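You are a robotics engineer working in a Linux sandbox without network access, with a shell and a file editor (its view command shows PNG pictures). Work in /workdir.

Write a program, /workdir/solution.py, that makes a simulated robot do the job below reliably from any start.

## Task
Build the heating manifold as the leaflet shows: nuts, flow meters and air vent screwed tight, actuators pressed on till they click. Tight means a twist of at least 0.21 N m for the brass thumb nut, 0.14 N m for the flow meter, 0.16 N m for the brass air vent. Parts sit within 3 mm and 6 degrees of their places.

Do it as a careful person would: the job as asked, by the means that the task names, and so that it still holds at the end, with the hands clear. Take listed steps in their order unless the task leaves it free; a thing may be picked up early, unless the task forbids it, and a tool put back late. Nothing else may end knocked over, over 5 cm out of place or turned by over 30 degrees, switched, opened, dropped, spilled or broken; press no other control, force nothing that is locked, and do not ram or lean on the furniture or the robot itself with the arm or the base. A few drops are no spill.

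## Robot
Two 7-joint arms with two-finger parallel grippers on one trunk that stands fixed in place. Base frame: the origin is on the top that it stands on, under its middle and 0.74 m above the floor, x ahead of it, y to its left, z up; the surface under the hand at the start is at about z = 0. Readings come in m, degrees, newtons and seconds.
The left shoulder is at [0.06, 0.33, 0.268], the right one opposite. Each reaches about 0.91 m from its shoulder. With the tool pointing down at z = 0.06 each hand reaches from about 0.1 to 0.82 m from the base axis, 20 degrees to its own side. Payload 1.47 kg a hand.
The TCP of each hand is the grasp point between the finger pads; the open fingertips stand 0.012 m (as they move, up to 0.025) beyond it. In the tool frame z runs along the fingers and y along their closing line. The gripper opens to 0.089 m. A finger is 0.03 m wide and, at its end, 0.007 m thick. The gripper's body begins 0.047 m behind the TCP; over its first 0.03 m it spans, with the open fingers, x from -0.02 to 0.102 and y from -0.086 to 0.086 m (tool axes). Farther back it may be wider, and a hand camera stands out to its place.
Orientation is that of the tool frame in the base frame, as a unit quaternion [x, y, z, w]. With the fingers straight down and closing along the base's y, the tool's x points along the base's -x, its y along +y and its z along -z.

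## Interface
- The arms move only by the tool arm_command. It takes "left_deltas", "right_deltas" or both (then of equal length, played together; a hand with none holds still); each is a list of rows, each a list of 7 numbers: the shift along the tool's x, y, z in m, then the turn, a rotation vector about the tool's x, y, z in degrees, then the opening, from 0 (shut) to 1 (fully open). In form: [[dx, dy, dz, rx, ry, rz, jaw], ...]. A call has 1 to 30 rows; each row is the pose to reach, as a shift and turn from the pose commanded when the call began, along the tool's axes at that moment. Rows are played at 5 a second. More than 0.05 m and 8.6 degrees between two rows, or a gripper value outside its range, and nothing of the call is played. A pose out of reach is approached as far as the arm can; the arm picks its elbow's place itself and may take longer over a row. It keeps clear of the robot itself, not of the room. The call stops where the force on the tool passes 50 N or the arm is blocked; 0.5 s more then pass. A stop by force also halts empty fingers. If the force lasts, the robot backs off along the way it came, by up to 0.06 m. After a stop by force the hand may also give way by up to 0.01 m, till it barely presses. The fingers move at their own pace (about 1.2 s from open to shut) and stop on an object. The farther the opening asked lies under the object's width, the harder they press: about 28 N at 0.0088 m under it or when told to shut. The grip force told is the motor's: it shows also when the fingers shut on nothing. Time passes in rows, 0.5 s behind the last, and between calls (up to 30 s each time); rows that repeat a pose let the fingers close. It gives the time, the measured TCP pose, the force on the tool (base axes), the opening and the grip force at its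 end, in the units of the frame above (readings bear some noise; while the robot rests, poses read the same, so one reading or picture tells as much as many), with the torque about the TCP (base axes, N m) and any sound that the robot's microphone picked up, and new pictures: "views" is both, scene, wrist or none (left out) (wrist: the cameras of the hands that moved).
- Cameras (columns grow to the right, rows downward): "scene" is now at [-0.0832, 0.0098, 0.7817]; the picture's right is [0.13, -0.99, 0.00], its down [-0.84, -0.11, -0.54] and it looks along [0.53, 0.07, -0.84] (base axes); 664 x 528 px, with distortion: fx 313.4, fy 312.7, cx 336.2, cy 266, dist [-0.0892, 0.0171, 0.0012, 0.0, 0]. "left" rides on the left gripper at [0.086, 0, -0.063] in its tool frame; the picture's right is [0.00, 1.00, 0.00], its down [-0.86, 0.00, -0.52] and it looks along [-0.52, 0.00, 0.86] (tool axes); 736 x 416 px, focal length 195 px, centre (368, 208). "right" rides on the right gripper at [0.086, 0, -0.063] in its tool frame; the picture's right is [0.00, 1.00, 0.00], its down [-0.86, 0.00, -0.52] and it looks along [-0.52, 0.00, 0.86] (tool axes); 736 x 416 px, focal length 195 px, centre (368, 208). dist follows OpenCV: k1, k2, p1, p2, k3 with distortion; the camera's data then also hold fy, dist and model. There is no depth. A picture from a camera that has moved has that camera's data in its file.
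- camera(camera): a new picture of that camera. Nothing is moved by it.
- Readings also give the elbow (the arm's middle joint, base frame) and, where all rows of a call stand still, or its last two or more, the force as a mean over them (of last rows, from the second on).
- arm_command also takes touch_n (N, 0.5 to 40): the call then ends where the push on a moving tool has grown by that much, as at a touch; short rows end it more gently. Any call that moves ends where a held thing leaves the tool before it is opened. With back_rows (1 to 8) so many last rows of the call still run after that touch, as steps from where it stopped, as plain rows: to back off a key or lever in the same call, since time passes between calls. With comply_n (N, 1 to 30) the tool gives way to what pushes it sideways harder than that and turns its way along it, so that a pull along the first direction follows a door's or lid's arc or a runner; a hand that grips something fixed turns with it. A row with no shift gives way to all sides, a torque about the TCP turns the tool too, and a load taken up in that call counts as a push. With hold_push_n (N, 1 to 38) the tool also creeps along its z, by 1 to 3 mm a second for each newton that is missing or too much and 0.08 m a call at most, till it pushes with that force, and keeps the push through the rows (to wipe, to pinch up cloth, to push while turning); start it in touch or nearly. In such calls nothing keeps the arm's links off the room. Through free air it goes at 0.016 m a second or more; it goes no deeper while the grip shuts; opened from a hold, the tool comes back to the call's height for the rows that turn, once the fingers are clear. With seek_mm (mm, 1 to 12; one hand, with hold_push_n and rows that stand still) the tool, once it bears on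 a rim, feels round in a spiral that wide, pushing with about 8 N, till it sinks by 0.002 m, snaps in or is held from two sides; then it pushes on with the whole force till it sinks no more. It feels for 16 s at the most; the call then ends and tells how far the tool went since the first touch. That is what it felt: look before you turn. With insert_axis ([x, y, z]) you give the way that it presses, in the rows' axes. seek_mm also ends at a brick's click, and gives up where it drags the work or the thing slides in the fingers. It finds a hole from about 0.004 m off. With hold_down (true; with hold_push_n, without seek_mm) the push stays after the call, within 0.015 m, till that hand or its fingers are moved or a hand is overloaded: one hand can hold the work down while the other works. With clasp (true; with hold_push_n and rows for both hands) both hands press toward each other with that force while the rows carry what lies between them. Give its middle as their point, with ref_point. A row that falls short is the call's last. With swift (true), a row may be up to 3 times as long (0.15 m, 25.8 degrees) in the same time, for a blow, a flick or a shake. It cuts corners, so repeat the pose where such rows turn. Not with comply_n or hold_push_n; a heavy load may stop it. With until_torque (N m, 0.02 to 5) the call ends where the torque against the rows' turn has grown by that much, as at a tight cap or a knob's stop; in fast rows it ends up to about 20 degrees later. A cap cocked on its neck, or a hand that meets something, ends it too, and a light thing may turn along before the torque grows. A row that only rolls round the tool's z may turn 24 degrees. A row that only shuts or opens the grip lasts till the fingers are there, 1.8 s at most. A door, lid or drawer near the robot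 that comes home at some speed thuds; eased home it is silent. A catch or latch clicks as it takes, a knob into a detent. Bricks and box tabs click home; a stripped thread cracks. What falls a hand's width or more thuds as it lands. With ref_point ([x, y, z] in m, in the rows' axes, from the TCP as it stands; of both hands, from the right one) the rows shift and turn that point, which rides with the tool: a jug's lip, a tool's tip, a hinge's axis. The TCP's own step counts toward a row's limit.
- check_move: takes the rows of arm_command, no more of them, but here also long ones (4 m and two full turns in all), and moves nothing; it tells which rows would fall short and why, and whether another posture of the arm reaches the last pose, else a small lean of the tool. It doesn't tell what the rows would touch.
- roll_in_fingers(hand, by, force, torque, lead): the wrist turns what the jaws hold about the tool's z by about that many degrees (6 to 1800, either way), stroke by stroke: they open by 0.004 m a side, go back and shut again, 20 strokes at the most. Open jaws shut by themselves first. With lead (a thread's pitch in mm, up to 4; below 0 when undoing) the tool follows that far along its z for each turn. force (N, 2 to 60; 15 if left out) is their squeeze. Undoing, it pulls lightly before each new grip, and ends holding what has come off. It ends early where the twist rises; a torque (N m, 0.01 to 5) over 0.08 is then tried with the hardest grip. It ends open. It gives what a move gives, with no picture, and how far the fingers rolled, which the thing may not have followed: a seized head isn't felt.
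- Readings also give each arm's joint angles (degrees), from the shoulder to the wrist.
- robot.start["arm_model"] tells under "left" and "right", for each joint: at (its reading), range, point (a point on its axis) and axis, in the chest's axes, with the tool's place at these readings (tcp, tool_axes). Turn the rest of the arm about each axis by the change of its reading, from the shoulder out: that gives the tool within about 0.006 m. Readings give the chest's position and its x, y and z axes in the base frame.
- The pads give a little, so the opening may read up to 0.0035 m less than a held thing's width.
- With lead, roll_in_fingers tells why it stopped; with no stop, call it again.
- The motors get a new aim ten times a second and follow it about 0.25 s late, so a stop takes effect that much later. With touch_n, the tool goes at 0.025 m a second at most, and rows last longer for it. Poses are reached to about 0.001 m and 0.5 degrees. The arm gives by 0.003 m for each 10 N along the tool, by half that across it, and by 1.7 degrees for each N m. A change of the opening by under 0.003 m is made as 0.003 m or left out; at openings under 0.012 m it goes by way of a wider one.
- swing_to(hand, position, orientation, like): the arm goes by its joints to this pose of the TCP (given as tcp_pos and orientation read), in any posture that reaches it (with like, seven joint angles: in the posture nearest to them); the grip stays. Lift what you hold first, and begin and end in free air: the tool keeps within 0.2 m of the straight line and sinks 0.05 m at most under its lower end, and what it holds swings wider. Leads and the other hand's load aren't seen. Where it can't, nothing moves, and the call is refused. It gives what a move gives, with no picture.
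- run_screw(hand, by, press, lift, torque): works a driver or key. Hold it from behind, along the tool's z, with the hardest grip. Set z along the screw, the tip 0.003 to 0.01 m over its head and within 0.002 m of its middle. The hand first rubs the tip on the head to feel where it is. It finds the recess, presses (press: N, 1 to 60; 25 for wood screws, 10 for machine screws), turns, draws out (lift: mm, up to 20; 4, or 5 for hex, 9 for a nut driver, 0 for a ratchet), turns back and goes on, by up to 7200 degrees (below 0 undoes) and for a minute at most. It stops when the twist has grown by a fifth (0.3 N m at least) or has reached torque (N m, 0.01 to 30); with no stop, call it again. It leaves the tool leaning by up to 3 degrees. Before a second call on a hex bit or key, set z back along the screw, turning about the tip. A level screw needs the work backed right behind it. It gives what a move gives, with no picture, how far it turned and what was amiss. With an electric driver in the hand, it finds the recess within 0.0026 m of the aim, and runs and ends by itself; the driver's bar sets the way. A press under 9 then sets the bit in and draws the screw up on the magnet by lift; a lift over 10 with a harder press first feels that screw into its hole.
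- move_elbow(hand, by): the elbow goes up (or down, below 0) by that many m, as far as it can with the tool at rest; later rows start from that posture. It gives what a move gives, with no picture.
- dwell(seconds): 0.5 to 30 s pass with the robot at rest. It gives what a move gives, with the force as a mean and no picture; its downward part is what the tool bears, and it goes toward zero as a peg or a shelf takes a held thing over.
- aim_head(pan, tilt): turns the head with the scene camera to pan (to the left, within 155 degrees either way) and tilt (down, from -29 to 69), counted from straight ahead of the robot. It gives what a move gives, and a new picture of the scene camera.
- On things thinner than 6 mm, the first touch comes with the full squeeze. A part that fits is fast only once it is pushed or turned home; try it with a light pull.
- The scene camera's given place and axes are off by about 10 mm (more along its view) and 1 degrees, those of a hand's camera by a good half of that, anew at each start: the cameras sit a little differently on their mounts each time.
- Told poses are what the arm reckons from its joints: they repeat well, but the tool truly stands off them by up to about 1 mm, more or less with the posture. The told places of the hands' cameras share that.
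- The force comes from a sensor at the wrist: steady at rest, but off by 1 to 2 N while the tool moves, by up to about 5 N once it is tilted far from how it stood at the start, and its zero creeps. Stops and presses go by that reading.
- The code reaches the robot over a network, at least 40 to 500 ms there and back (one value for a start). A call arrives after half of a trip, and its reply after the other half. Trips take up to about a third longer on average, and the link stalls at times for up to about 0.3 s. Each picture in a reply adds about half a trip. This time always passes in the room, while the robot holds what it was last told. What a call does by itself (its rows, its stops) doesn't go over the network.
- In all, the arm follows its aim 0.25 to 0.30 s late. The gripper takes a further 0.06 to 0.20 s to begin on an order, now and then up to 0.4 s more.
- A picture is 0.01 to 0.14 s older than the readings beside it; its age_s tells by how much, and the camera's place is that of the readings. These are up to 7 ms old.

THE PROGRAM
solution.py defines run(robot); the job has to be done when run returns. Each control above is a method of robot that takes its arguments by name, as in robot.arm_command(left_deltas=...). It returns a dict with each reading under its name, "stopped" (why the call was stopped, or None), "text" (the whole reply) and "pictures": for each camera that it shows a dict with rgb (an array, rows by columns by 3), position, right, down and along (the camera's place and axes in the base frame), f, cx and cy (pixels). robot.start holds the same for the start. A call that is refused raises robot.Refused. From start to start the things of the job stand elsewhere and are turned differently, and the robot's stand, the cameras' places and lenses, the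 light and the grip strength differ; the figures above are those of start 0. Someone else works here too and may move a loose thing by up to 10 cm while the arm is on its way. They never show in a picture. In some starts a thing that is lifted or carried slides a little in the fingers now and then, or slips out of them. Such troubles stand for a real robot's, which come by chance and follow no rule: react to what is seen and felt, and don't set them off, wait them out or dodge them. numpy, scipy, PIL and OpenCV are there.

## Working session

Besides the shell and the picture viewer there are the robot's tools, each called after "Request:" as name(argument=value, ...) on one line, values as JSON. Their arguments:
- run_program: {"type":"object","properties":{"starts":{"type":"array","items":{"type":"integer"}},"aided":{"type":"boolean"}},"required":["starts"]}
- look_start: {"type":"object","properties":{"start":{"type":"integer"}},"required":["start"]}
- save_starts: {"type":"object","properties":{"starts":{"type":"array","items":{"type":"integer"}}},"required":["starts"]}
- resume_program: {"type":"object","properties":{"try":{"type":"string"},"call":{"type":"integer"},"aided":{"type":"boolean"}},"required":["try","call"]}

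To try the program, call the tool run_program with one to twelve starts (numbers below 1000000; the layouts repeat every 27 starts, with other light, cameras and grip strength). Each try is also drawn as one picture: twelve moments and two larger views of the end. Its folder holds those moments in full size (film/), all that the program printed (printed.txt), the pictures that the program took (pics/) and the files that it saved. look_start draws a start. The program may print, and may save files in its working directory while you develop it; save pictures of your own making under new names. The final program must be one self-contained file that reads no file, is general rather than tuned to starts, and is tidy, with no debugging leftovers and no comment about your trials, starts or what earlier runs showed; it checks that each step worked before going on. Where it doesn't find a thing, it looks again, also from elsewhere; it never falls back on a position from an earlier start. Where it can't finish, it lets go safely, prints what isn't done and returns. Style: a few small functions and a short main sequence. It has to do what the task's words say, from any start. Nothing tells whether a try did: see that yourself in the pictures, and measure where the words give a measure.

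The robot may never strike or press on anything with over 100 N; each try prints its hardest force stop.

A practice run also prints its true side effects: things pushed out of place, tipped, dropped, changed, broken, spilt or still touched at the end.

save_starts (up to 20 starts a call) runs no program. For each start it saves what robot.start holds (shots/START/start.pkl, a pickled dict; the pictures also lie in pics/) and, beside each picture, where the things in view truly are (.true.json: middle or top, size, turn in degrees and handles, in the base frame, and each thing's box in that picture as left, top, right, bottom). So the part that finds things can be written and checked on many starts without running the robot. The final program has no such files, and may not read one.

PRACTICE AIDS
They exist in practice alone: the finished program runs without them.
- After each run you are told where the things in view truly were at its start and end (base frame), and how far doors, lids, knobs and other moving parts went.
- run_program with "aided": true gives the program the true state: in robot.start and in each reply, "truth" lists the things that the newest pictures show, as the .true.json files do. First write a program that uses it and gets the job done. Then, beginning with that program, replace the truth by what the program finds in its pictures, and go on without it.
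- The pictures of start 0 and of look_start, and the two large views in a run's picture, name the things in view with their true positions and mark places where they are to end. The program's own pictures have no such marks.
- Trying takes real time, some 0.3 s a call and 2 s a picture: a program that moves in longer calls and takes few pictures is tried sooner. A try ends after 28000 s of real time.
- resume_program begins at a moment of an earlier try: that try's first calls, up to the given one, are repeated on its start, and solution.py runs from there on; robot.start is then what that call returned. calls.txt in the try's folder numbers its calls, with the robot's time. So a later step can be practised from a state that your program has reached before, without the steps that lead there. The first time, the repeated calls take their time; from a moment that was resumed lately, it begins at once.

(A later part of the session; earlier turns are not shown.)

```bash
cd /workdir; cat dev/p4_plan.py
```

```text
# ---------------------------------------------------------------- grasps

# Where round parts can be held: the height on their axis, their width there, how far the fingertips should pass that
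# place and how far at least, the least and greatest slant of the tool (0 is from the part's top, 90 from its side), and
# how far that place may lie off the middle of the pads. A part is mounted from the first of its holds.
HOLDS = {
    "nut": [(9.7, 28, 5, -0.5, 0, 180, 10)],
    "collar": [(6.5, 30.6, 4.5, -2.5, 0, 180, 10)],
    "meter": [(21, 19, 4, 2, 0, 25, 0), (0, 25, 9, 4, 60, 120, 0), (7, 25, 9, 2, 25, 180, 10), (32, 19, 7, 3, 50, 110, 0),
              (49, 14, 6, 2, 50, 130, 10)],
    "vent": [(39, 30, 8, 4, 0, 25, 0), (12, 30, 12, 5, 60, 120, 0), (28, 30, 12, 3, 25, 180, 10), (44, 30, 12, 3, 50, 130, 0)],
    "actuator": [(38, 42, 9, 4, 0, 25, 0), (10, 42, 14, 5, 60, 120, 0), (22, 42, 14, 3, 25, 180, 10), (38, 42, 14, 3, 50, 130, 0)],
    "red thermometer": [(26, 36, 6, -1, 0, 180, 10), (6, 7, 7, 5, 150, 180, 0)],
}
HOLDS["blue thermometer"] = HOLDS["red thermometer"]
DOWN = pointing_down(0)


class Grasp:
    """The tool's pose in a part's frame. `fits` says that the part can be mounted from it, `cost` how awkward it is."""

    def __init__(self, point, R, width, bite, least, fits, cost):
        self.pose = Pose(np.array(point) * MM - R[:, 2] * (fingertip(width * MM) - bite * MM), R)
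        self.width, self.leeway, self.fits, self.cost = width * MM, (bite - least) * MM, fits, cost
        self.sideways = R[2, 2] > -0.6

    def shallower(self, by):
        other = copy.copy(self)
        other.pose, other.leeway, other.cost = self.pose.back(by), self.leeway - by, self.cost + 4 * by / MM
        other.fits = self.fits and (other.leeway > 2 * MM or by < 0.5 * MM)
        return other


def grasps(kind, up, fitting=False):
    """The ways to hold a part, or only those that it can be mounted from; `up` is given in the part's frame."""
    found = round_grasps(kind, up, fitting) if kind in ROUND else beam_grasps(kind)
    return [grasp for grasp in found if grasp.fits or not fitting]


def round_grasps(kind, up, fitting):
    lean, facing = round(angle(up, Z)), np.degrees(np.arctan2(up[1], up[0]))
    slants = {0, 12, 24} if fitting else {0, 180} | {lean + more for more in (-42, -33, -24, -12, 0, 12, 24, 33, 42)}
    length = SHAPES[kind].corners[:, 2].max() / MM
    flat = length < 35
    steepest = 54 if "thermometer" in kind else 25 if fitting or lean < 8 or not flat else -1
    for rank, (height, width, bite, least, low, high, off) in enumerate(HOLDS[kind]):
        for slant, roll, flip in itertools.product(slants, range(0, 360, 15), (0, 180)):
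            R = spin(Z, facing + roll) @ spin(Y, slant) @ DOWN @ spin(Z, flip)
            if low <= slant <= high and not (flip and slant in (0, 180)) and (R[:, 2] @ up < -0.69 or fitting):
                for aside in {0, -off, off}:
                    fits = slant <= steepest and not rank and not aside
                    cost = 1.3 * slant if fits else 25 * rank + flip / 9 + abs(aside) + 0.3 * abs(slant - 90 * (not flat))
                    cost += 1.2 * max(0, slant - 48) * (kind in RINGS)
                    yield Grasp(Z * height + R[:, 0] * aside, R, width, bite, least, fits, cost)
    for roll, flip in itertools.product(range(0, 360, 10), (0, 180)) if not flat else ():
        yield Grasp(Z * length / 2, spin(Z, facing + roll) @ spin(X, 90) @ spin(Z, flip), length, 9, 2, False, 90)


def beam_grasps(kind):
    if kind == "strap":
        holds = [(x, 5, roll, 0, 20, 5.5, -1) for x in range(-60, 61, 15) for roll in (0, 180)]
        holds += [(x, 5, roll, 0, 10, 7, 3) for x in (-30, 30) for roll in (-90, 90)]
    else:
        holds = [(x, 0, 0, 0, 32, 10, -4) for x in range(-45, 46, 15)]
        holds += [(0, 25, 0, turn, 16 if kind == "red bar" else 25, 4.5, 1.5) for turn in (0, 90)]
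        holds += [(x, -3.5, roll, 0, 69, 10, 5) for x in (0, -12, 12) for roll in (-90, 90)]
    for (x, z, roll, turn, width, bite, least), slant, flip in itertools.product(holds, (0, -15, 15, -28, 28, -40, 40), (0, 180)):
        R = spin(X, roll) @ spin(Z, turn) @ spin(Y, slant) @ DOWN @ spin(Z, flip)
        fits = roll == 0 and abs(slant) < 30 and abs(x) < 50
        yield Grasp([x, 0, z], R, width, bite, least, fits, 0.7 * abs(x) + abs(slant) + 60 * (z > 20))


def hand_for(tool, width, spare):
    return Thing("hand", tool, hand_shape(round(width, 3), round(min(width + spare, FULL_OPEN), 3)))


def gap_between(mover, points):
    """How near the points come to the moving thing, up to 20 mm."""
    points = points[np.linalg.norm(points - mover.middle, axis=1) < mover.shape.reach + 20 * MM]
    return mover.distance(points).min(initial=20 * MM)


class Bench:
    """What is known of the bench: the fixed things, the base, and the parts, loose or mounted (by their seats)."""

    def __init__(self, base):
        self.origin, self.base, self.loose, self.mounted, self.fast = base, Thing("base", base), [], {}, set()
        self.robot = Thing("robot", Pose())
        self.fixed = [self.robot, Thing("fixtures", base), Thing("leaflet", base @ Pose([0.127, 0, -0.006], spin(Y, 30)))]
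        self.low, self.high = np.array([0.0, base.p[1] - 0.59]), base.p[:2] + [0.27, 0.59]

    def on_plate(self, points, margin=0.0):
        return (np.abs(self.base.pose.local(points)[..., :2]) < np.array([0.085, 0.15]) + margin).all(-1)

    def ground(self, points, margin=0.0):
        x, y, _ = np.moveaxis(self.origin.local(points), -1, 0)
        return np.where(self.on_plate(points, margin), PLATE_TOP, MAT_TOP * ((x > -0.2 - margin) & (np.abs(y) < 0.43 + margin)))

    def floors(self, grid):
        ground = self.ground(grid)
        return [(z, ground == z) for z in np.unique(ground)]

    def in_the_way(self, thing):
        """Whether a loose thing lies on the plate, or where the ends of the bars stand out over it."""
        x, y, _ = np.abs(self.base.pose.local(thing.corners)).T
        return self.on_plate(thing.middle) or ((x < 0.072) & (y < 0.166)).any()

    def due(self, kinds):
        """The loose things that may be taken next for a part of these kinds; what lies in the way comes first."""
        blocking = list(filter(self.in_the_way, self.loose))
        return [thing for thing in blocking if thing.kind not in kinds] or blocking or [thing for thing in self.loose if thing.kind in kinds]

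    def mount(self, seat, lengthwise=0.0):
        """Notes that a part is on this seat: at its final place if it is fast, else where it rests."""
        place = self.place_of(seat, JOINTS[seat.kind].rest * (seat not in self.fast))
        self.mounted[seat] = Thing(seat.kind, place @ Pose(X * lengthwise))
        self.mounted[seat].mounted = True

    def unmount(self, seat, *loose):
        del self.mounted[seat]
        self.fast.discard(seat)
        self.loose += loose

    @property
    def assembly(self):
        return [self.base, *self.mounted.values()]

    def place_of(self, seat, above=0.0):
        """The pose of a part on this seat, or so many mm above it."""
        support = next(thing for thing in self.assembly if thing.kind == seat.support)
        return support.pose @ Pose(np.array([seat.x, seat.y, seat.z + above]) * MM, spin(Z, seat.turn))

    def others(self, *but):
        return [thing for thing in self.fixed + self.assembly + self.loose if thing not in but]

    def obstacles(self, near, reach, *but):
        points = np.vstack([thing.corners for thing in self.others(*but)])
        return points[np.linalg.norm((points - near)[:, :2], axis=1) < reach]

    def headroom(self, thing):
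        corners = thing.corners
        return (corners[:, 2] - self.ground(corners, 3 * MM)).min()

    def missing(self, arms=()):
        known = self.loose + self.assembly + [arm.held for arm in arms if arm.held]
        counts = {kind: count - sum(thing.kind == kind for thing in known) for kind, count in PARTS.items()}
        return {kind: count for kind, count in counts.items() if count > 0}


def cheapest(options, *surcharges):
    """Yields the (cost, ...) options, cheapest first. Each surcharge is worked out only when needed; None rules an option out."""
    queue = [(option[0], k, 0) for k, option in enumerate(options)]
    heapq.heapify(queue)
    while queue:
        cost, k, stage = heapq.heappop(queue)
        if stage == len(surcharges):
            yield (cost, *options[k][1:])
        elif (extra := surcharges[stage](*options[k][1:])) is not None:
            heapq.heappush(queue, (cost + extra, k, stage + 1))


def crowding(gap):
    """The cost of passing this near to something; None where it would be pushed hard."""
    return None if gap < -1.5 * MM else 2.2 * max(0.0, 6 - gap / MM) ** 2


def plan_pick(bench, thing, arms, *but):
    """The best (cost, arm, grasp, spare opening) to take a loose thing with, or None."""
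    points, options = bench.obstacles(thing.middle, 0.25, thing, *but), []
    for full, spare in itertools.product(grasps(thing.kind, thing.pose.R[2]), (0.016, 0.009)):
        tool = thing.pose @ full.pose
        tilt, half = angle(tool.axis, -Z), full.width / 2
        if tilt < 46:
            tips = tool([[x * MM, y, fingertip(full.width)] for x in range(-15, 16, 5) for y in np.outer((-1, 1), (half, half + spare / 2 + 7 * MM)).flat])
            grasp = full.shallower(max(0.0, (bench.ground(tips, 3 * MM) + 1.8 * MM - tips[:, 2]).max() / -tool.axis[2]))
            tool = thing.pose @ grasp.pose
            for arm in arms if grasp.leeway >= 0 and clear_of_robot(tool) else ():
                if arm.kinematics.within_reach(tool):
                    options.append((grasp.cost + tilt + arm.effort(tool) + 70 * (not grasp.fits) + 12 * (spare < 0.01), arm, grasp, spare))

    def awkwardness(arm, grasp, spare):
        hand = hand_for(thing.pose @ grasp.pose, grasp.width, spare)
        return crowding(gap_between(hand, points)) if bench.headroom(hand) > MM else None

    def detour(arm, grasp, _):
        if (strain := arm.strain(thing.pose @ grasp.pose, 0.07)) is not None:
            return strain + 60 * (grasp.sideways and not grasp.fits and not passable(thing.kind, grasp))

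    return next(cheapest(options, awkwardness, detour), None)


def plan_next(bench, wanted, arms):
    """Which loose thing to take, and its plan: the easiest of the wanted ones, or a neighbour that hems one of them in."""
    options = [(plan[0], thing, plan) for thing in wanted if (plan := plan_pick(bench, thing, arms))]
    if all(cost > 240 for cost, _, _ in options):
        for thing, other in itertools.product(wanted, bench.loose):
            if other not in wanted and thing.distance(other.corners).min() < 0.03:
                if (freed := plan_pick(bench, thing, arms, other)) and (plan := plan_pick(bench, other, arms)):
                    options.append((freed[0] + 0.3 * plan[0] + 70, other, plan))
    return min(options, key=lambda option: option[0], default=(0, None, None))[1:]


def plan_push(bench, thing, arms):
    """For a thing that cannot be gripped where it lies: the arm, and where its shut fingers begin and end a push into the open."""
    points, options = bench.obstacles(thing.middle, 0.3), []
    inward = (bench.origin([-0.15, 0, 0]) - thing.middle) * [1, 1, 0]
    for veer, heading, lean, arm in itertools.product(range(-80, 81, 20), range(0, 360, 30), (0, -20, 20, -35), arms):
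        way, R = unit(spin(Z, veer) @ inward), pointing_down(heading, lean)
        behind = ((thing.middle - thing.corners) @ way).max() + 0.022
        begin = Pose(thing.middle - behind * way - fingertip(0) * R[:, 2], R)
        if clear_of_robot(begin) and arm.kinematics.within_reach(begin):
            options.append((abs(veer) + abs(lean) + 30 * abs(R[:, 0] @ way) + arm.effort(begin), arm, begin, 0.06 * way))

    def low(begin, stroke):
        room = min(bench.headroom(hand_for(pose, 0, 0)) for pose in (begin, begin.shifted(stroke)))
        return begin.shifted(Z * (2.5 * MM - room))

    room = lambda arm, begin, stroke: crowding(gap_between(hand_for(low(begin, stroke), 0, 0), points))
    for _, arm, begin, stroke in cheapest(options, room, lambda arm, begin, stroke: arm.strain(low(begin, stroke), 0.06),
                                          lambda arm, begin, stroke: arm.strain(low(begin, stroke).shifted(stroke), 0.04)):
        return arm, low(begin, stroke), low(begin, stroke).shifted(stroke)
    raise Trouble(f"the {thing.kind} cannot be got at")


def plan_approach(bench, arm, place, tool, width, turns, *but):
    """Of the given turns of a part about its axis at this place, the pose that suits the hand best; `tool` is in the part's frame."""
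    points, options = bench.obstacles(place.p, 0.25, *but), []
    for turn in turns:
        goal = place @ Pose(R=spin(Z, turn))
        options.append((arm.effort(goal @ tool), goal))

    def awkwardness(goal):
        hand = hand_for(goal @ tool, width, 0.010)
        return crowding(gap_between(hand, points)) if bench.headroom(hand) > MM else None

    for _, goal in cheapest(options, awkwardness, lambda goal: arm.strain(goal @ tool, 0.06)):
        return goal
    raise Trouble(f"there is no room for the {arm.side} hand")


def plan_laying_down(bench, arm):
    """A pose for the held part on the mat, in the open and near the middle. A ring is set down as upright as may be, to fall flat."""
    points, options = bench.obstacles(bench.origin.p, 1), []
    spots = bench.origin([[x, y, 0.03] for x in np.arange(-0.165, 0.07, 0.025) for y in np.arange(-0.375, 0.38, 0.025)])
    room = np.array([np.linalg.norm((points - spot)[:, :2], axis=1).min() for spot in spots])
    costs = 1500 * np.maximum(0, 0.075 - room) + 40 * np.abs(spots[:, 1]) + 1000 * bench.on_plate(spots)
    ring = arm.held.kind in RINGS
    for k, heading, lean in itertools.product(np.argsort(costs)[:25], range(0, 360, 45), range(-44, 45, 11) if ring else [0]):
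        thing = arm.held.at(Pose(R=pointing_down(heading, lean)) @ arm.held.pose)
        thing = (lowered if ring else at_rest)(thing.moved(shift=spots[k] - thing.middle), bench.ground)
        slant = 3 * max(15, angle(thing.pose.axis, Z)) * ring + abs(lean)
        options.append((costs[k] + slant + arm.effort(thing.pose @ arm.held.pose.inv()), thing))

    def awkwardness(thing):
        hand = hand_for(thing.pose @ arm.held.pose.inv(), arm.width, 0.012)
        if not bench.in_the_way(thing) and (not ring or bench.headroom(hand) > -2 * MM):
            return crowding(min(gap_between(hand, points), gap_between(thing, points) - 4 * MM))

    for _, thing in cheapest(options, awkwardness, lambda thing: arm.strain(thing.pose @ arm.held.pose.inv(), 0.06)):
        return thing
    raise Trouble(f"there is no room to lay the {arm.held.kind} down")


def taking_grasps(kind, giving, width):
    """The grasps, best first, from which a part can be mounted and that leave room for the hand that gives it."""
    points = hand_for(giving, width, 0.012).corners
    options = [(grasp.cost + 20 * abs(grasp.pose.R[:, 1] @ giving.R[:, 1]), grasp) for grasp in grasps(kind, -giving.axis, True)]
    options = sorted(options, key=lambda option: option[0])[:120]
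    room = lambda grasp: crowding(gap_between(hand_for(grasp.pose, grasp.width, 0.014), points) + 1.5 * MM)
    return (grasp for cost, grasp in cheapest(options, room) if cost < 90)


def passable(kind, grasp):
    return grasp.sideways and kind not in RINGS and next(taking_grasps(kind, grasp.pose, grasp.width), None) is not None


def plan_handover(bench, giver, taker):
    """The taker's grasp, and the part's pose in the air where both hands can meet."""
    part, giving, options = giver.held, hand_for(giver.held.pose.inv(), giver.width, 0.012), []
    for rank, grasp in enumerate(itertools.islice(taking_grasps(part.kind, giving.pose, giver.width), 6)):
        between = unit(grasp.pose.axis - giving.pose.axis)
        below = grasp.pose.axis + giving.pose.axis
        below = unit(below if np.linalg.norm(below) > 0.3 else np.cross(between, giving.pose.R[:, 1]))
        axes = np.array([np.cross(between, below), between, below])
        movers = [part.at(Pose()), giving, hand_for(grasp.pose, grasp.width, 0.014)]
        for roll, x in itertools.product((0, -15, 15, -30, 30, 180), (0.27, 0.33, 0.40)):
            R = spin(Y, roll) @ np.diag([-giver.sign, giver.sign, -1.0]) @ axes
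            options.append((4 * rank + abs(roll) / 4 + 60 * x, grasp, Pose([x, 0, 0.12] - R @ (grasp.pose.p + giving.pose.p) / 2, R), movers))

    def raised(pose, movers):
        return pose.shifted(Z * max(lift_needed(bench, mover.at(pose @ mover.pose)) for mover in movers))

    def strain(grasp, pose, movers):
        pose = raised(pose, movers)
        costs = giver.strain(pose @ giving.pose, 0.08), taker.strain(pose @ grasp.pose, 0.07)
        return None if None in costs else sum(costs)

    for _, grasp, pose, movers in cheapest(options, strain):
        return grasp, raised(pose, movers)
    raise Trouble(f"the {part.kind} cannot be passed to the other hand")


def lift_needed(bench, mover, *but):
    """How far the thing has to rise to stand well clear over everything beneath it."""
    corners = mover.corners
    points = bench.obstacles(mover.middle, mover.shape.reach + 0.02, bench.robot, *but)
    cells = lambda p: (np.floor(p[:, :2] / 0.015) @ [1000, 1]).astype(int) + 100000
    tops = np.full(200000, PLATE_TOP)
    for offset in (dx + dy for dx in (-1000, 0, 1000) for dy in (-1, 0, 1)):
        np.maximum.at(tops, cells(points) + offset, points[:, 2])
    return max(0.0, (tops[cells(corners)] + 0.02 - corners[:, 2]).max())


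def clear_height(bench, arm, goal):
    """How high the TCP has to pass for the hand and its load to stay over everything on the way to the goal."""
    if np.linalg.norm((goal.p - arm.aim.p)[:2]) < 0.02 and np.linalg.norm(rotvec(arm.aim.R.T @ goal.R)) < 0.3:
        return 0.0
    sweep = np.vstack([arm.bulk() @ pose.R.T for pose in (arm.aim, goal)])
    low = sweep[sweep[:, 2] < sweep[:, 2].min() + 0.08]
    way = cKDTree([pose.p[:2] for pose in arm.through(*arm.route(goal))])
    points = bench.obstacles(goal.p, 2, bench.robot)
    beneath = way.query(points[:, :2])[0] < np.linalg.norm(low[:, :2], axis=1).max() + 0.02
    return points[beneath, 2].max(initial=PLATE_TOP) + 0.025 - low[:, 2].min()


def plan_overhead(arm, point):
    """A pose in which the hand points down at the point, turned as little as may be."""
    poses = [(lean, Pose(point, pointing_down(heading, lean))) for heading in range(0, 360, 15) for lean in (0, -25, 25)]
    for _, pose in cheapest([(arm.effort(pose) + abs(lean), pose) for lean, pose in poses], lambda pose: arm.strain(pose.back(0.1))):
        return pose.back(0.03)
    return arm.aim


def plan_views(bench, arm, thing, tool):
    """Two tool poses to look at the thing from: one to a side of the way to the grasp, one on it."""
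    upright = turn_onto(tool.axis, -Z) @ tool.R

    def first_reached(offsets):
        for R, (x, y) in itertools.product((upright, tool.R), offsets):
            view = Pose(thing.middle + R @ [x, y, -0.1], R)
            view = view.shifted(Z * lift_needed(bench, hand_for(view, FULL_OPEN, 0)))
            if arm.strain(view) is not None:
                return [view]
        return []

    aside = first_reached([(-0.1, 0), (-0.05, 0.08), (-0.05, -0.08), (0.05, 0), (0, 0.05), (0, -0.05)])
    return aside + (first_reached([(0, 0)]) or [tool.back(0.07)])
```

```bash
cd /workdir; cat dev/p5_work.py
```

```text
# ---------------------------------------------------------------- looking and handling

def note(*words):
    pass


def eye_at(x, y, z, heading, lean):
    """The tool pose that puts the camera at this place."""
    R = pointing_down(heading, lean)
    return Pose(np.array([x, y, z]) - R @ CAMERA.p, R)


class Cell:
    """Both arms at the bench."""

    def __init__(self, robot):
        self.arms = [Arm(robot, "left"), Arm(robot, "right")]
        self.bench, self.busy, self.astray, self.rolled = None, self.arms[0], set(), {}

    def other(self, arm):
        return self.arms[arm is self.arms[0]]

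    def go(self, arm, goal):
        """The nook between the robot's post and the other shoulder is entered and left from the front, without rising."""
        nooks = [pose for pose in (arm.aim, goal) if pose.p[0] < 0.16 and arm.sign * pose.p[1] < 0]
        for stop in [pose.shifted(X * (0.17 - pose.p[0])) for pose in nooks if len(nooks) == 1] + [goal]:
            arm.travel(stop, clear_height(self.bench, arm, stop) if self.bench else 0.3)

    def park(self, arm):
        if not arm.parked():
            self.go(arm, arm.home)

    def use(self, arm):
        self.park(self.other(arm))
        self.busy = arm
        return arm

    # ------------------------------------------------------------ looking

    def calibrate(self, shift):
        """Each hand camera looks at the base from four sides; returns these pictures."""
        taken, bases, centre = [], [], np.array([0.4, 0.02])
        for arm in self.arms:
            pictures, arm.mount = [], Pose()
            for x, y, z, heading, lean in ((-0.12, 0, 0.3, 0, 0), (-0.02, 0.08, 0.21, -90, 12), (0.04, 0, 0.26, -180, 18), (-0.02, -0.08, 0.2, -270, 18)):
                self.use(arm).travel(eye_at(centre[0] + x + shift, centre[1] + arm.sign * y + shift, z, heading * arm.sign, lean), 0.0)
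                pictures.append(arm.look())
                centre = rough_base(pictures[0]).pose.p[:2]
            arm.mount, base, miss = calibrate(pictures)
            note(arm.side, "base", base.p / MM, np.degrees(rotvec(base.R)[2]), "miss", miss, arm.mount.p / MM)
            if miss > 0.8:
                raise Trouble("the base was not seen clearly")
            for picture in pictures:
                picture.camera = picture.told @ arm.mount
            taken += pictures
            bases.append(base)
        self.bench = Bench(bases[0].nudged(bases[0].step_to(bases[1]) / 2))
        return taken

    def survey(self, shift, pictures=()):
        """Looks over the whole bench for the loose parts."""
        pictures = list(pictures)
        for arm in (self.busy, self.other(self.busy)):
            for x, y, heading in ((0.17, 0.09, 0), (0.27, 0.27, -90), (0.17, 0.5, -45), (0.33, 0.44, -90), (0.5, 0.45, -90), (0.47, 0.25, -90)):
                view = eye_at(x + shift, arm.sign * y + shift, 0.27, heading * arm.sign, 12)
                if arm.strain(view) is not None:
                    self.use(arm).travel(view, 0.22)
                    pictures.append(arm.look())
        self.bench.loose = []
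        for picture in pictures:
            picture.explain(self.bench.assembly)
        self.search(pictures, self.bench.low, self.bench.high)
        note("found", *(seen(thing) for thing in self.bench.loose), self.bench.missing(self.arms))

    def search(self, pictures, low, high):
        """Looks in the pictures for the parts whose places are not known: on the bench and, after a drop, on the assembly."""
        bench, centre = self.bench, self.bench.base.pose.p[:2]
        areas = [(bench.assembly, bench.low, bench.high, bench.floors)]
        if self.astray & set(bench.missing(self.arms)) and bench.mounted:
            areas.append(([], centre - (0.11, 0.18), centre + (0.11, 0.18), lambda grid: [(z, True) for z in np.arange(0.015, 0.115, 0.012)]))
        for (hidden, near, far, floors), (bars, cell) in itertools.product(areas, ((True, 6 * MM), (False, 3 * MM))):
            near, far = np.maximum(low, near), np.minimum(high, far)
            while (far > near + 0.03).all() and (wanted := {kind: n for kind, n in bench.missing(self.arms).items() if (kind in BARS) == bars}):
                survey = Survey(pictures, bench.fixed + hidden + bench.loose, near, far, floors, cell)
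                found = find(wanted, survey, pictures, bench.others(), bench.ground, self.astray)
                bench.loose += found
                if not found:
                    break

    def look_at(self, arm, thing, tool):
        """Two close pictures of a thing, on the way to this pose of the tool."""
        arm.opening, pictures = FULL_OPEN, []
        for view in plan_views(self.bench, arm, thing, tool):
            self.go(arm, view)
            pictures.append(arm.look())
        return pictures

    def refresh(self, pictures, centre, reach):
        """Brings the loose parts around the centre up to date; someone may have moved them."""
        bench = self.bench
        for picture in pictures:
            picture.explain(bench.assembly)
        for old in sorted(bench.loose, key=lambda thing: thing.distance(centre)):
            others, distance = bench.others(old), old.distance(centre)
            clear = distance < 0.1 and all(picture.shows(old.corners, others).mean() > 0.7 for picture in pictures)
            if distance <= 0 or clear and (distance < 0.06 or merit(old, pictures, others) < 0):
                new = polished(old, pictures, others, bench.ground)
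                bench.loose.remove(old)
                if merit(new, pictures, others) > 0:
                    bench.loose.append(new)
                else:
                    note("gone", seen(old), likeness(new, pictures, others))
        self.search(pictures, centre[:2] - reach, centre[:2] + reach)

    def track(self, pictures, near, *others):
        """Finds where the assembly stands now, as its plate is loose on the mat."""
        bench = self.bench
        things = [thing for thing in bench.assembly if thing.distance(near) < 0.06 or thing.kind == "base"]
        others = [*others, *bench.others(*things)]
        motion = align(things, pictures, others, Pose(near), (0.004, 0.004, 1e-5, 1e-5, 1e-5, 0.015), (6, 4, 3, 2, 2), 0.07)
        for thing in bench.assembly:
            thing.pose = motion @ thing.pose
        note("track", (motion(near) - near)[:2] / MM, np.degrees(rotvec(motion.R)[2]), "base", bench.base.pose.p[:2] / MM,
             *(likeness(thing, pictures, bench.others(thing)) for thing in things[:3]))

    # ------------------------------------------------------------ handling

    def pick(self, kinds):
        """Takes the easiest loose part of these kinds, or a thing that is in its way; returns the arm that holds it."""
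        bench = self.bench
        for turn in range(4):
            if not (wanted := bench.due(kinds)):
                break
            thing, plan = plan_next(bench, wanted, self.arms)
            if not plan:
                self.push(wanted[turn % len(wanted)])
                continue
            arm = self.use(plan[1])
            pictures = self.look_at(arm, thing, thing.pose @ plan[2].pose)
            record("look", thing, arm)
            self.refresh(pictures, thing.middle, 0.15 + thing.shape.reach)
            for same in bench.loose:
                if same.kind == thing.kind and np.linalg.norm(same.middle - thing.middle) < 0.025:
                    if (now := plan_pick(bench, same, [arm])) and (turn or now[0] < plan[0] + 60):
                        self.take(same, *now)
                        return arm
        raise Trouble(f"no {' or '.join(kinds)} was found that can be taken")

    def push(self, thing):
        """Has a close look at a thing that cannot be gripped, and if that is still so, pushes it towards the open."""
        for pushing in (False, True):
            arm, begin, end = plan_push(self.bench, thing, self.arms)
            if pushing:
                self.use(arm).opening = 0.0
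                self.go(arm, begin.back(0.05))
                if arm.feel(begin, 5) < 3 * MM:
                    arm.feel(end, 10)
                note("push", seen(thing), (arm.pose.p - begin.p) / MM)
                arm.failed.append(begin)
                arm.play(arm.line(arm.aim.back(0.04), 0.01))
            self.refresh(self.look_at(self.use(arm), thing, begin), thing.middle, 0.15)
            thing = min(self.bench.loose, key=lambda other: np.linalg.norm(other.middle - thing.middle) + (other.kind != thing.kind))
            if plan_pick(self.bench, thing, self.arms):
                return

    def take(self, thing, cost, arm, grasp, spare):
        tool = thing.pose @ grasp.pose
        note("take", seen(thing), arm.side, "tilt", round(angle(tool.axis, -Z)), "cost", round(cost), "fits", int(grasp.fits), "spare", spare / MM)
        arm.opening = min(grasp.width + spare, FULL_OPEN)
        self.go(arm, tool.back(0.055))
        self.bench.loose.remove(thing)
        unloaded = arm.force[2]
        self.close_on(arm, thing, grasp)
        arm.move(arm.aim.shifted(Z * 0.008), 0.004)
        if unloaded - arm.force[2] > (13 if thing.kind in BARS else 6):
            arm.failed.append(tool)
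            arm.feel(arm.aim.shifted(Z * -0.008), 20)
            arm.let_go()
            raise Trouble(f"the {thing.kind} is caught on something")
        arm.move(arm.aim.shifted(Z * 0.02).back(0.04), 0.02)
        self.check_hold(arm, arm.look())

    def close_on(self, arm, thing, grasp):
        tool = thing.pose @ grasp.pose
        short = arm.feel(tool, 7)
        if short < grasp.leeway + 2 * MM:
            arm.grip(grasp.width - 0.011)
            if abs(arm.width - grasp.width + 0.5 * MM) < (6 if not grasp.fits else 4.4 if thing.kind in BARS else 3) * MM:
                miss = tool.local(arm.pose.p) * [1, 0, 1]
                arm.held, arm.grasp, arm.held_width = thing.at((grasp.pose @ Pose(miss)).inv()), grasp, arm.width
                arm.hanging = arm.downward()
                return
        arm.failed.append(tool)
        note("short", short / MM, "width", arm.width / MM, grasp.width / MM)
        raise Trouble(f"the fingers did not close on the {thing.kind}")

    def check_hold(self, arm, picture):
        """Looks whether the part has slid in the fingers, in one of the ways that it has hung since the last look."""
        thing, ways = arm.held.at(picture.tool @ arm.held.pose), (arm.hanging, unit(arm.hanging + arm.downward()), arm.downward())
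        slides = np.array([way * by * MM for way in ways for by in range(19)])
        colours, edges = likeness(thing, [picture], [], np.eye(3)[None], slides @ picture.tool.R.T)
        scores = colours + 2 * edges
        slid = scores.max() > scores[np.linalg.norm(slides, axis=1) < 3.5 * MM].max() + 0.25
        record("hold", thing, arm)
        note("hold", seen(thing), colours[0], edges[0], arm.width / MM, *(["SLID", slides[scores.argmax()] / MM, scores.max() - scores[0]] * int(slid)))
        if slid:
            arm.held.pose = arm.held.pose.shifted(0.8 * slides[scores.argmax()])
        arm.hanging = arm.downward()

    def hand_over(self, giver):
        """Passes the part to the other hand, so that it is held in a way from which it can be mounted."""
        taker = self.other(giver)
        grasp, pose = plan_handover(self.bench, giver, taker)
        self.go(giver, pose @ giver.held.pose.inv())
        taker.opening = min(grasp.width + 0.016, FULL_OPEN)
        taker.travel((pose @ grasp.pose).back(0.07), taker.aim.p[2])
        taker.move((pose @ grasp.pose).back(0.04))
        pictures, hands = [giver.look(), taker.look()], [hand_for(arm.pose, arm.width, 0) for arm in self.arms]
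        giver.take_stock()
        self.check_hold(giver, pictures[0])
        expected = giver.held.at(giver.pose @ giver.held.pose)
        record("pass", expected, giver)
        swing = min(0.06, 0.002 / expected.shape.reach)
        thing = settle(expected, pictures, hands, (0.002, 0.0005, 0.002, 0.005, swing, 0.005), giver.pose.R)
        thing = fit(thing, pictures, hands, (0.002, 0.001, 0.002, 0.005, swing, 0.005), (3, 2, 2), giver.pose.R)
        note("pass", seen(expected), "->", seen(thing), likeness(thing, pictures, hands))
        taker.move((thing.pose @ grasp.pose).back(0.04))
        self.close_on(taker, thing, grasp)
        giver.let_go(0.016, 0.08)
        self.use(taker)
        self.check_hold(taker, taker.look())
        return taker

    def fetch(self, kinds):
        """Clears the site and gets a part of these kinds into a hand, ready to be mounted; returns that arm."""
        for _ in range(7):
            arm = next((arm for arm in self.arms if arm.held), None) or self.pick(kinds)
            checkpoint(self, "p")
            if arm.held.kind in kinds and not any(map(self.bench.in_the_way, self.bench.loose)):
                if arm.grasp.fits:
                    return arm
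                if passable(arm.held.kind, arm.grasp):
                    return self.hand_over(arm)
            self.lay_down(arm)
        raise Trouble(f"no good hold was had on a {' or '.join(kinds)}")

    def lay_down(self, arm):
        thing = plan_laying_down(self.bench, self.use(arm))
        tool = thing.pose @ arm.held.pose.inv()
        self.go(arm, tool.shifted(Z * 0.025))
        arm.feel(tool.shifted(Z * -0.008), 4, 0.002)
        self.bench.loose.append(at_rest(thing, self.bench.ground))
        arm.let_go()
        note("laid down", seen(thing))

    def empty_hands(self):
        """Brings the hands into the clear, and lays down what they hold."""
        for arm in self.arms:
            arm.take_stock()
        for arm in sorted(self.arms, key=lambda arm: bool(arm.held)):
            if arm.held and not self.other(arm).held:
                arm.rise(0.055)
                self.lay_down(arm)
            elif not arm.parked():
                arm.held = None
                arm.grip(arm.width + 0.012)
                arm.play(arm.line(arm.aim.back(0.04), 0.02))

    def recover(self):
        """After a mishap: empties the hands, and looks for what has gone astray, where it happened and around the assembly."""
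        spots = [np.r_[self.busy.pose.p[:2], 0.02], *self.bench.base.pose([[0, 0.08, 0.05], [0, -0.08, 0.05]])]
        self.empty_hands()
        for spot in spots:
            if missing := self.bench.missing(self.arms):
                self.astray.update(missing)
                arm = self.use(self.busy)
                self.refresh(self.look_at(arm, Thing("nut", Pose(spot)), plan_overhead(arm, spot + Z * 0.05)), spot, 0.2)
```

```bash
cd /workdir; cat dev/p6_job.py; cat dev/build.py dev/harness.py tmp/mk.py
```

```text
# ---------------------------------------------------------------- the job

def slide_on(cell, arm, seat):
    """Brings the held part over its seat and feels it down past the rim."""
    bench, joint = cell.bench, JOINTS[seat.kind]
    turns = range(0, 360, 15) if seat.kind in ROUND else (0, 180) if seat.kind == "strap" else (0,)
    resting = bench.place_of(seat, joint.rest)
    turn = resting.inv() @ plan_approach(bench, arm, resting, arm.held.pose.inv(), arm.width, turns)
    over = lambda height, offset=0.0: (bench.place_of(seat, height) @ turn @ arm.held.pose.inv()).shifted(offset * MM)
    height = lambda: (arm.pose.p - over(0).p)[2] / MM

    def poke(offset, force):
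        up = min(height() + 4, joint.rim + 6)
        arm.follow(arm.line(arm.aim.shifted(Z * max(0, up - height()) * MM)) + [over(up, offset)])
        arm.feel(over(joint.rest - 6, offset), force, 0.003)
        note("poke", offset[:2], height(), (arm.pose.p - over(0).p)[:2] / MM, arm.force)
        return height()

    for first in (0, 45):
        arm.rise(max(0, joint.rim + 10 - height()) * MM * bool(first))
        cell.go(arm, over(joint.rim + 18))
        picture = arm.look()
        cell.check_hold(arm, picture)
        cell.track([picture], bench.place_of(seat).p, arm.held.at(picture.tool @ arm.held.pose))
        drop = joint.rim - joint.rest
        limit = poke(5 * unit(over(0).R[:, 1] * [1, 1, 0]), 3) - 0.55 * drop if drop < 9 else joint.rest + 6
        for offset in [0 * X] + [1.5 * spin(Z, first + heading) @ X for heading in (0, 180, 90, 270)]:
            if poke(offset, 8) < limit:
                return
    poke(0 * X, 4)
    arm.play([arm.aim] * 10, hold_push_n=8, seek_mm=5, insert_axis=(-arm.aim.R[2]).tolist())
    note("sought", height(), (arm.pose.p - over(0).p)[:2] / MM, tail(arm))
    if height() > limit:
        raise Trouble(f"the {seat.kind} did not slide onto its seat")


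def tail(arm):
    return arm.reply["text"].split("head pan")[1][20:130]


def place(cell, seats):
    """Puts a part on one of the seats; returns that seat."""
    arm = cell.fetch(sorted({seat.kind for seat in seats}))
    checkpoint(cell, "h")
    seat = next(seat for seat in seats if seat.kind == arm.held.kind)
    cell.rolled[seat], arm.snaps = 0.0, 0
    slide_on(cell, arm, seat)
    cell.bench.mount(seat)
    arm.let_go(0.010)
    checkpoint(cell, "s")
    return seat


def inspect(cell, seat):
    """Makes sure that the part sits on its seat; if it does not, it counts as loose again."""
    bench, arm, part = cell.bench, cell.busy, cell.bench.mounted[seat]
    pictures = cell.look_at(arm, part, plan_overhead(arm, part.middle))
    del bench.mounted[seat]
    cell.track(pictures, part.middle, part)
    record("confirm", part, arm)
    others = bench.others()
    bench.mount(seat)
    part = bench.mounted[seat]
    leeway = (0.0005, 0.0005, 0.002, 1e-5, 1e-5, 1e-5) if seat.kind in ROUND else (0.004, 0.001, 0.002, 0.02, 0.02, 0.05)
    found = fit(part, pictures, others, leeway, axes=part.pose.R)
    off, there = part.pose.step_to(found.pose), (np.ravel(likeness(found, pictures, others)) > (0.3, 0.26)).all()
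    note("inspect", seen(found), off[:3] / MM, np.degrees(off[3:]), likeness(found, pictures, others))
    askew = (np.abs(off[:3]) > np.array([2 if seat.kind in BARS else 3, 3, 3]) * MM).any() or np.linalg.norm(off[3:]) > np.radians(4)
    if not there or askew and seat.kind not in ROUND:
        bench.unmount(seat, *[found] * int(there))
        raise Trouble(f"the {seat.kind} does not sit on its seat")
    bench.mount(seat, off[0] * (seat.kind in BARS))


def reach_over(cell, arm, part, tool, width, spot=(0, 0, 0)):
    """Brings the hand over a spot on a mounted part, turned so that it has room; returns the tool's pose there."""
    goal = plan_approach(cell.bench, arm, part.pose @ Pose(spot), tool, width, range(0, 360, 15), part) @ tool
    cell.go(arm, goal.back(0.05))
    return goal


def touch(cell, arm, part, spot, opening):
    """Feels down onto a spot on a mounted part with the fingertips; returns where the tool should have stopped."""
    arm.opening = opening
    goal = reach_over(cell, arm, part, Pose(Z * fingertip(opening), DOWN), opening, spot)
    arm.feel(goal.back(-0.008), 4, 0.003)
    return goal


def feel_lips(cell, arm, seat):
    """Makes sure that the strap lies with its lips down; if it does not, it counts as loose again."""
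    strap = cell.bench.mounted[seat]
    goal = touch(cell, arm, strap, (0.063, 0, 0.010), 0.0)
    proud = (arm.pose.p - goal.p)[2]
    note("lips", proud / MM)
    arm.rise(0.04)
    if proud > 3 * MM:
        cell.bench.unmount(seat, strap.at(strap.pose @ Pose(Z * 0.010, spin(X, 180))))
        raise Trouble("the strap lies on its back")


def tighten(cell, arm, seat):
    """Screws the part down till it holds well over the twist that counts as tight, twice in a row."""
    part, joint = cell.bench.mounted[seat], JOINTS[seat.kind]
    grasp = min(grasps(seat.kind, Z, True), key=lambda grasp: grasp.cost)
    arm.opening = grasp.width + 0.012
    goal = reach_over(cell, arm, part, grasp.pose, grasp.width)
    travel, holds, rolled = 360 * joint.rest / joint.pitch, 0, 0.0
    if arm.feel(goal, 7) < 2.5 * MM:
        while holds < 2 and rolled < 1.6 * travel:
            why = arm.call("roll_in_fingers", hand=arm.side, by=min(travel, 1800), force=20, torque=1.5 * joint.tight, lead=joint.pitch)
            arm.aim, arm.opening = arm.pose, arm.width
            note("roll", arm.pose.p / MM, tail(arm))
            rolled += arm.reply["fingers rolled"]
            holds = holds + 1 if why and "torque" in why else 0
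            if why and not holds:
                break
    cell.rolled[seat] += rolled
    arm.let_go(0.004)
    if holds < 2 or cell.rolled[seat] < 0.5 * travel:
        arm.failed.append(goal)
        raise Trouble(f"the {seat.kind} did not get tight")


def click_on(cell, arm, seat):
    """Presses on the part's top with the shut fingers, harder and harder and giving way sideways, till it clicks."""
    part = cell.bench.mounted[seat]
    goal = touch(cell, arm, part, Z * part.shape.corners[:, 2].max(), 0.014)
    start, drift = arm.pose.p, 0.0
    for force in range(10, 39, 4):
        if not arm.snaps:
            arm.play([arm.aim.shifted(-drift)] * 6, hold_push_n=force)
            drift = (arm.pose.p - start - 0.15 * MM * arm.force) * [1, 1, 0]
            note("press", force, arm.pose.p / MM, arm.force, drift / MM, tail(arm))
    arm.rise(0.04)
    if not arm.snaps:
        arm.failed.append(goal)
        raise Trouble(f"the {seat.kind} did not click")


def secure(cell, seat):
    """Checks the part on its seat and makes it fast."""
    joint = JOINTS[seat.kind]
    inspect(cell, seat)
    if seat.kind == "strap":
        feel_lips(cell, cell.busy, seat)
    elif joint.rest:
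        (tighten if joint.pitch else click_on)(cell, cell.busy, seat)
        cell.bench.mounted[seat].pose = cell.bench.place_of(seat)
    cell.bench.fast.add(seat)


def carry_out(cell, step, mishaps):
    """Fills the seats of one step of the leaflet, and looks over the parts that merely lie in theirs. After a mishap it first takes stock."""
    bench = cell.bench
    if mishaps:
        cell.recover()
        if mishaps % 4 == 0 or any(seat.kind in bench.missing() for seat in step):
            cell.survey(0.02 * (mishaps % 3 - 1))
    while seats := [seat for seat in step if seat not in bench.fast]:
        checkpoint(cell, -1)
        secure(cell, next((seat for seat in seats if seat in bench.mounted), None) or place(cell, seats))
    for seat in step:
        if not JOINTS[seat.kind].rest:
            inspect(cell, seat)


def persist(action, tries):
    """Calls the action, with the number of mishaps so far, till it works."""
    for mishaps in range(tries):
        try:
            return action(mishaps)
        except Trouble as trouble:
            note("TROUBLE", trouble)
            if mishaps == tries - 1:
                raise


def run(robot):
    cell = Cell(robot)
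    try:
        if not restore(cell):
            persist(lambda mishaps: cell.survey(0.0, cell.calibrate(0.015 * mishaps * (-1) ** mishaps)), 4)
        for step in remaining(LEAFLET):
            persist(functools.partial(carry_out, cell, step), 8 + 2 * len(step))
        print("The manifold is built.")
    except Trouble as trouble:
        print(f"Stopped: {trouble}.")
        print("Not done:", ", ".join(seat.kind for step in LEAFLET for seat in step if not cell.bench or seat not in cell.bench.fast))
        with contextlib.suppress(Trouble):
            persist(lambda _: cell.empty_hands(), 3)
    for arm in cell.arms:
        with contextlib.suppress(Trouble):
            persist(lambda _: cell.park(arm), 2)
import glob
def source(): return ''.join(open(f).read() for f in sorted(glob.glob('/workdir/dev/p[0-9]_*.py')))
if __name__=='__main__': open('/workdir/dev/sol.py','w').write(source())
"""development wrapper: runs the built source with call logging and notes"""
import sys,time,traceback,pickle,numpy as np
sys.path.insert(0,'/workdir/dev')
from rec import Rec
import build
NAMES={'red bar':'red flow bar','blue bar':'blue return bar','strap':'clamp strap','collar':'red lock collar','nut':'brass thumb nut','meter':'flow meter','vent':'brass air vent','actuator':'white actuator'}
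def launch(robot,entry='run',extra='',resume=None):
    src=build.source()+extra;open('src.py','w').write(src)
    g={'__name__':'sol'};exec(compile(src,'src.py','exec'),g)
    robot=Rec(robot);f=open('notes.txt','w');rf=open('records.pkl','wb')
    def fmt(w):
        if isinstance(w,(np.ndarray,tuple)):
            try: a=np.ravel(w).astype(float);return str(np.round(a,2 if np.abs(a).max()<2 else 1).tolist()).replace(' ','')
            except Exception: pass
        return '%.3g'%w if isinstance(w,float) else str(w).replace('\n',' | ')
    def note(*words): f.write('[%d %.0fs] '%(robot.n,robot.time)+' '.join(map(fmt,words))+'\n');f.flush()
    def seen(t):
        tilt=g['angle'](t.pose.axis,g['Z']);out='%s(%d,%d,%d|%d)'%(t.kind,*np.round(t.middle*1000),round(tilt))
        ts=[u for u in robot.truth if u['name']==NAMES.get(t.kind,t.kind) and np.linalg.norm(u['centre']-t.middle)<0.03]
        if ts:
            u=min(ts,key=lambda u:np.linalg.norm(u['centre']-t.middle));mid=(t.corners.min(0)+t.corners.max(0))/2 if False else t.middle
            out+='{%.1f,%.1f,%.1f|%d}'%(*((u['centre']-mid)*1000),round(u['tilt']-tilt))
        return out
    P=lambda q:(q.p,q.R);T=lambda ts:[(t.kind,*P(t.pose)) for t in ts]
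    def snapshot(cell):
        b=cell.bench
        return dict(n=robot.n,model=robot.start['arm_model'],chest=robot.start['chest position'],origin=P(b.origin),base=P(b.base.pose),loose=T(b.loose),
            mounted={tuple(s):T([t])[0] for s,t in b.mounted.items()},busy=cell.arms.index(cell.busy),dropped=set(cell.astray),done=[tuple(s) for s in b.fast],rolled={tuple(s):r for s,r in cell.rolled.items()},
            arms=[dict(mount=P(a.mount),opening=a.opening,width=a.width,held=a.held and (a.held.kind,*P(a.held.pose),a.held_width,dict(vars(a.grasp),pose=P(a.grasp.pose)))) for a in cell.arms])
    cur=[0];DONE=[[]];CELL=[None]
    def record(label,thing,arm):
        pickle.dump(dict(snapshot(CELL[0]),label=label,thing=T([thing])[0],side=arm.side,index=robot.index),rf);rf.flush()
    def checkpoint(cell,k):
        if isinstance(k,int): note('=== step',len(cell.bench.fast))
        pickle.dump(snapshot(cell),open('state_%d.pkl'%robot.n,'wb'))
    st=pickle.load(open('/workdir/runs/%s/state_%s.pkl'%resume,'rb')) if resume else None
    if st: robot.start=dict(robot.start,arm_model=st['model']);robot.start['chest position']=st['chest'];robot.n=st['n']
    def remaining(steps): return [s for s in steps if not set(s)<=CELL[0].bench.fast]
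    def restore(cell):
        CELL[0]=cell
        if not st: return False
        load(g,cell,st)
        return True
    g.update(remaining=remaining,checkpoint=checkpoint,restore=restore,note=note,seen=seen,record=record,ROBOT=robot)
    try: g[entry](robot)
    except Exception:
        note('EXC',traceback.format_exc());print(traceback.format_exc()[-200:])
    note('end real %.0f cpu %.0f'%(time.time()-robot.t0,time.process_time()))
def load(g,cell,st):
    Pose,Thing=g['Pose'],g['Thing'];b=cell.bench=g['Bench'](Pose(*st['origin']));b.base.pose=Pose(*st['base'])
    b.loose=[Thing(k,Pose(p,R)) for k,p,R in st['loose']];b.mounted={g['Seat'](*s):Thing(k,Pose(p,R)) for s,(k,p,R) in st['mounted'].items()}
    for a,d in zip(cell.arms,st['arms']):
        a.mount=Pose(*d['mount']);a.opening=d['opening'];h=d['held'];a.held,a.held_width,a.grasp=(Thing(h[0],Pose(h[1],h[2])),h[3],g['Grasp'].__new__(g['Grasp'])) if h else (None,0,None)
        if h: vars(a.grasp).update(h[4],pose=Pose(*h[4]['pose']))
    if cell.arms: cell.busy=cell.arms[st['busy']]
    cell.astray=st['dropped'] if isinstance(st['dropped'],set) else set(g['PARTS']) if st['dropped'] else set();b.fast={g['Seat'](*s) for s in st['done']};cell.rolled={s:0. for s in b.mounted};cell.rolled.update({g['Seat'](*s):r for s,r in st.get('rolled',{}).items()})
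    for t in b.mounted.values(): t.mounted=True
"""mk.py [run step] [entry extra-file]: writes the dev wrapper solution.py"""
import sys
a=sys.argv[1:]
res=',resume=(%r,%r)'%(a[0],a[1]) if a and a[0]!='-' else ''
ex=',%r,open(%r).read()'%(a[2],'/workdir/'+a[3]) if len(a)>2 else ''
open('/workdir/solution.py','w').write("import sys;sys.path.insert(0,'/workdir/dev')\nimport harness\ndef run(robot): harness.launch(robot%s%s)\n"%(ex,res))
```

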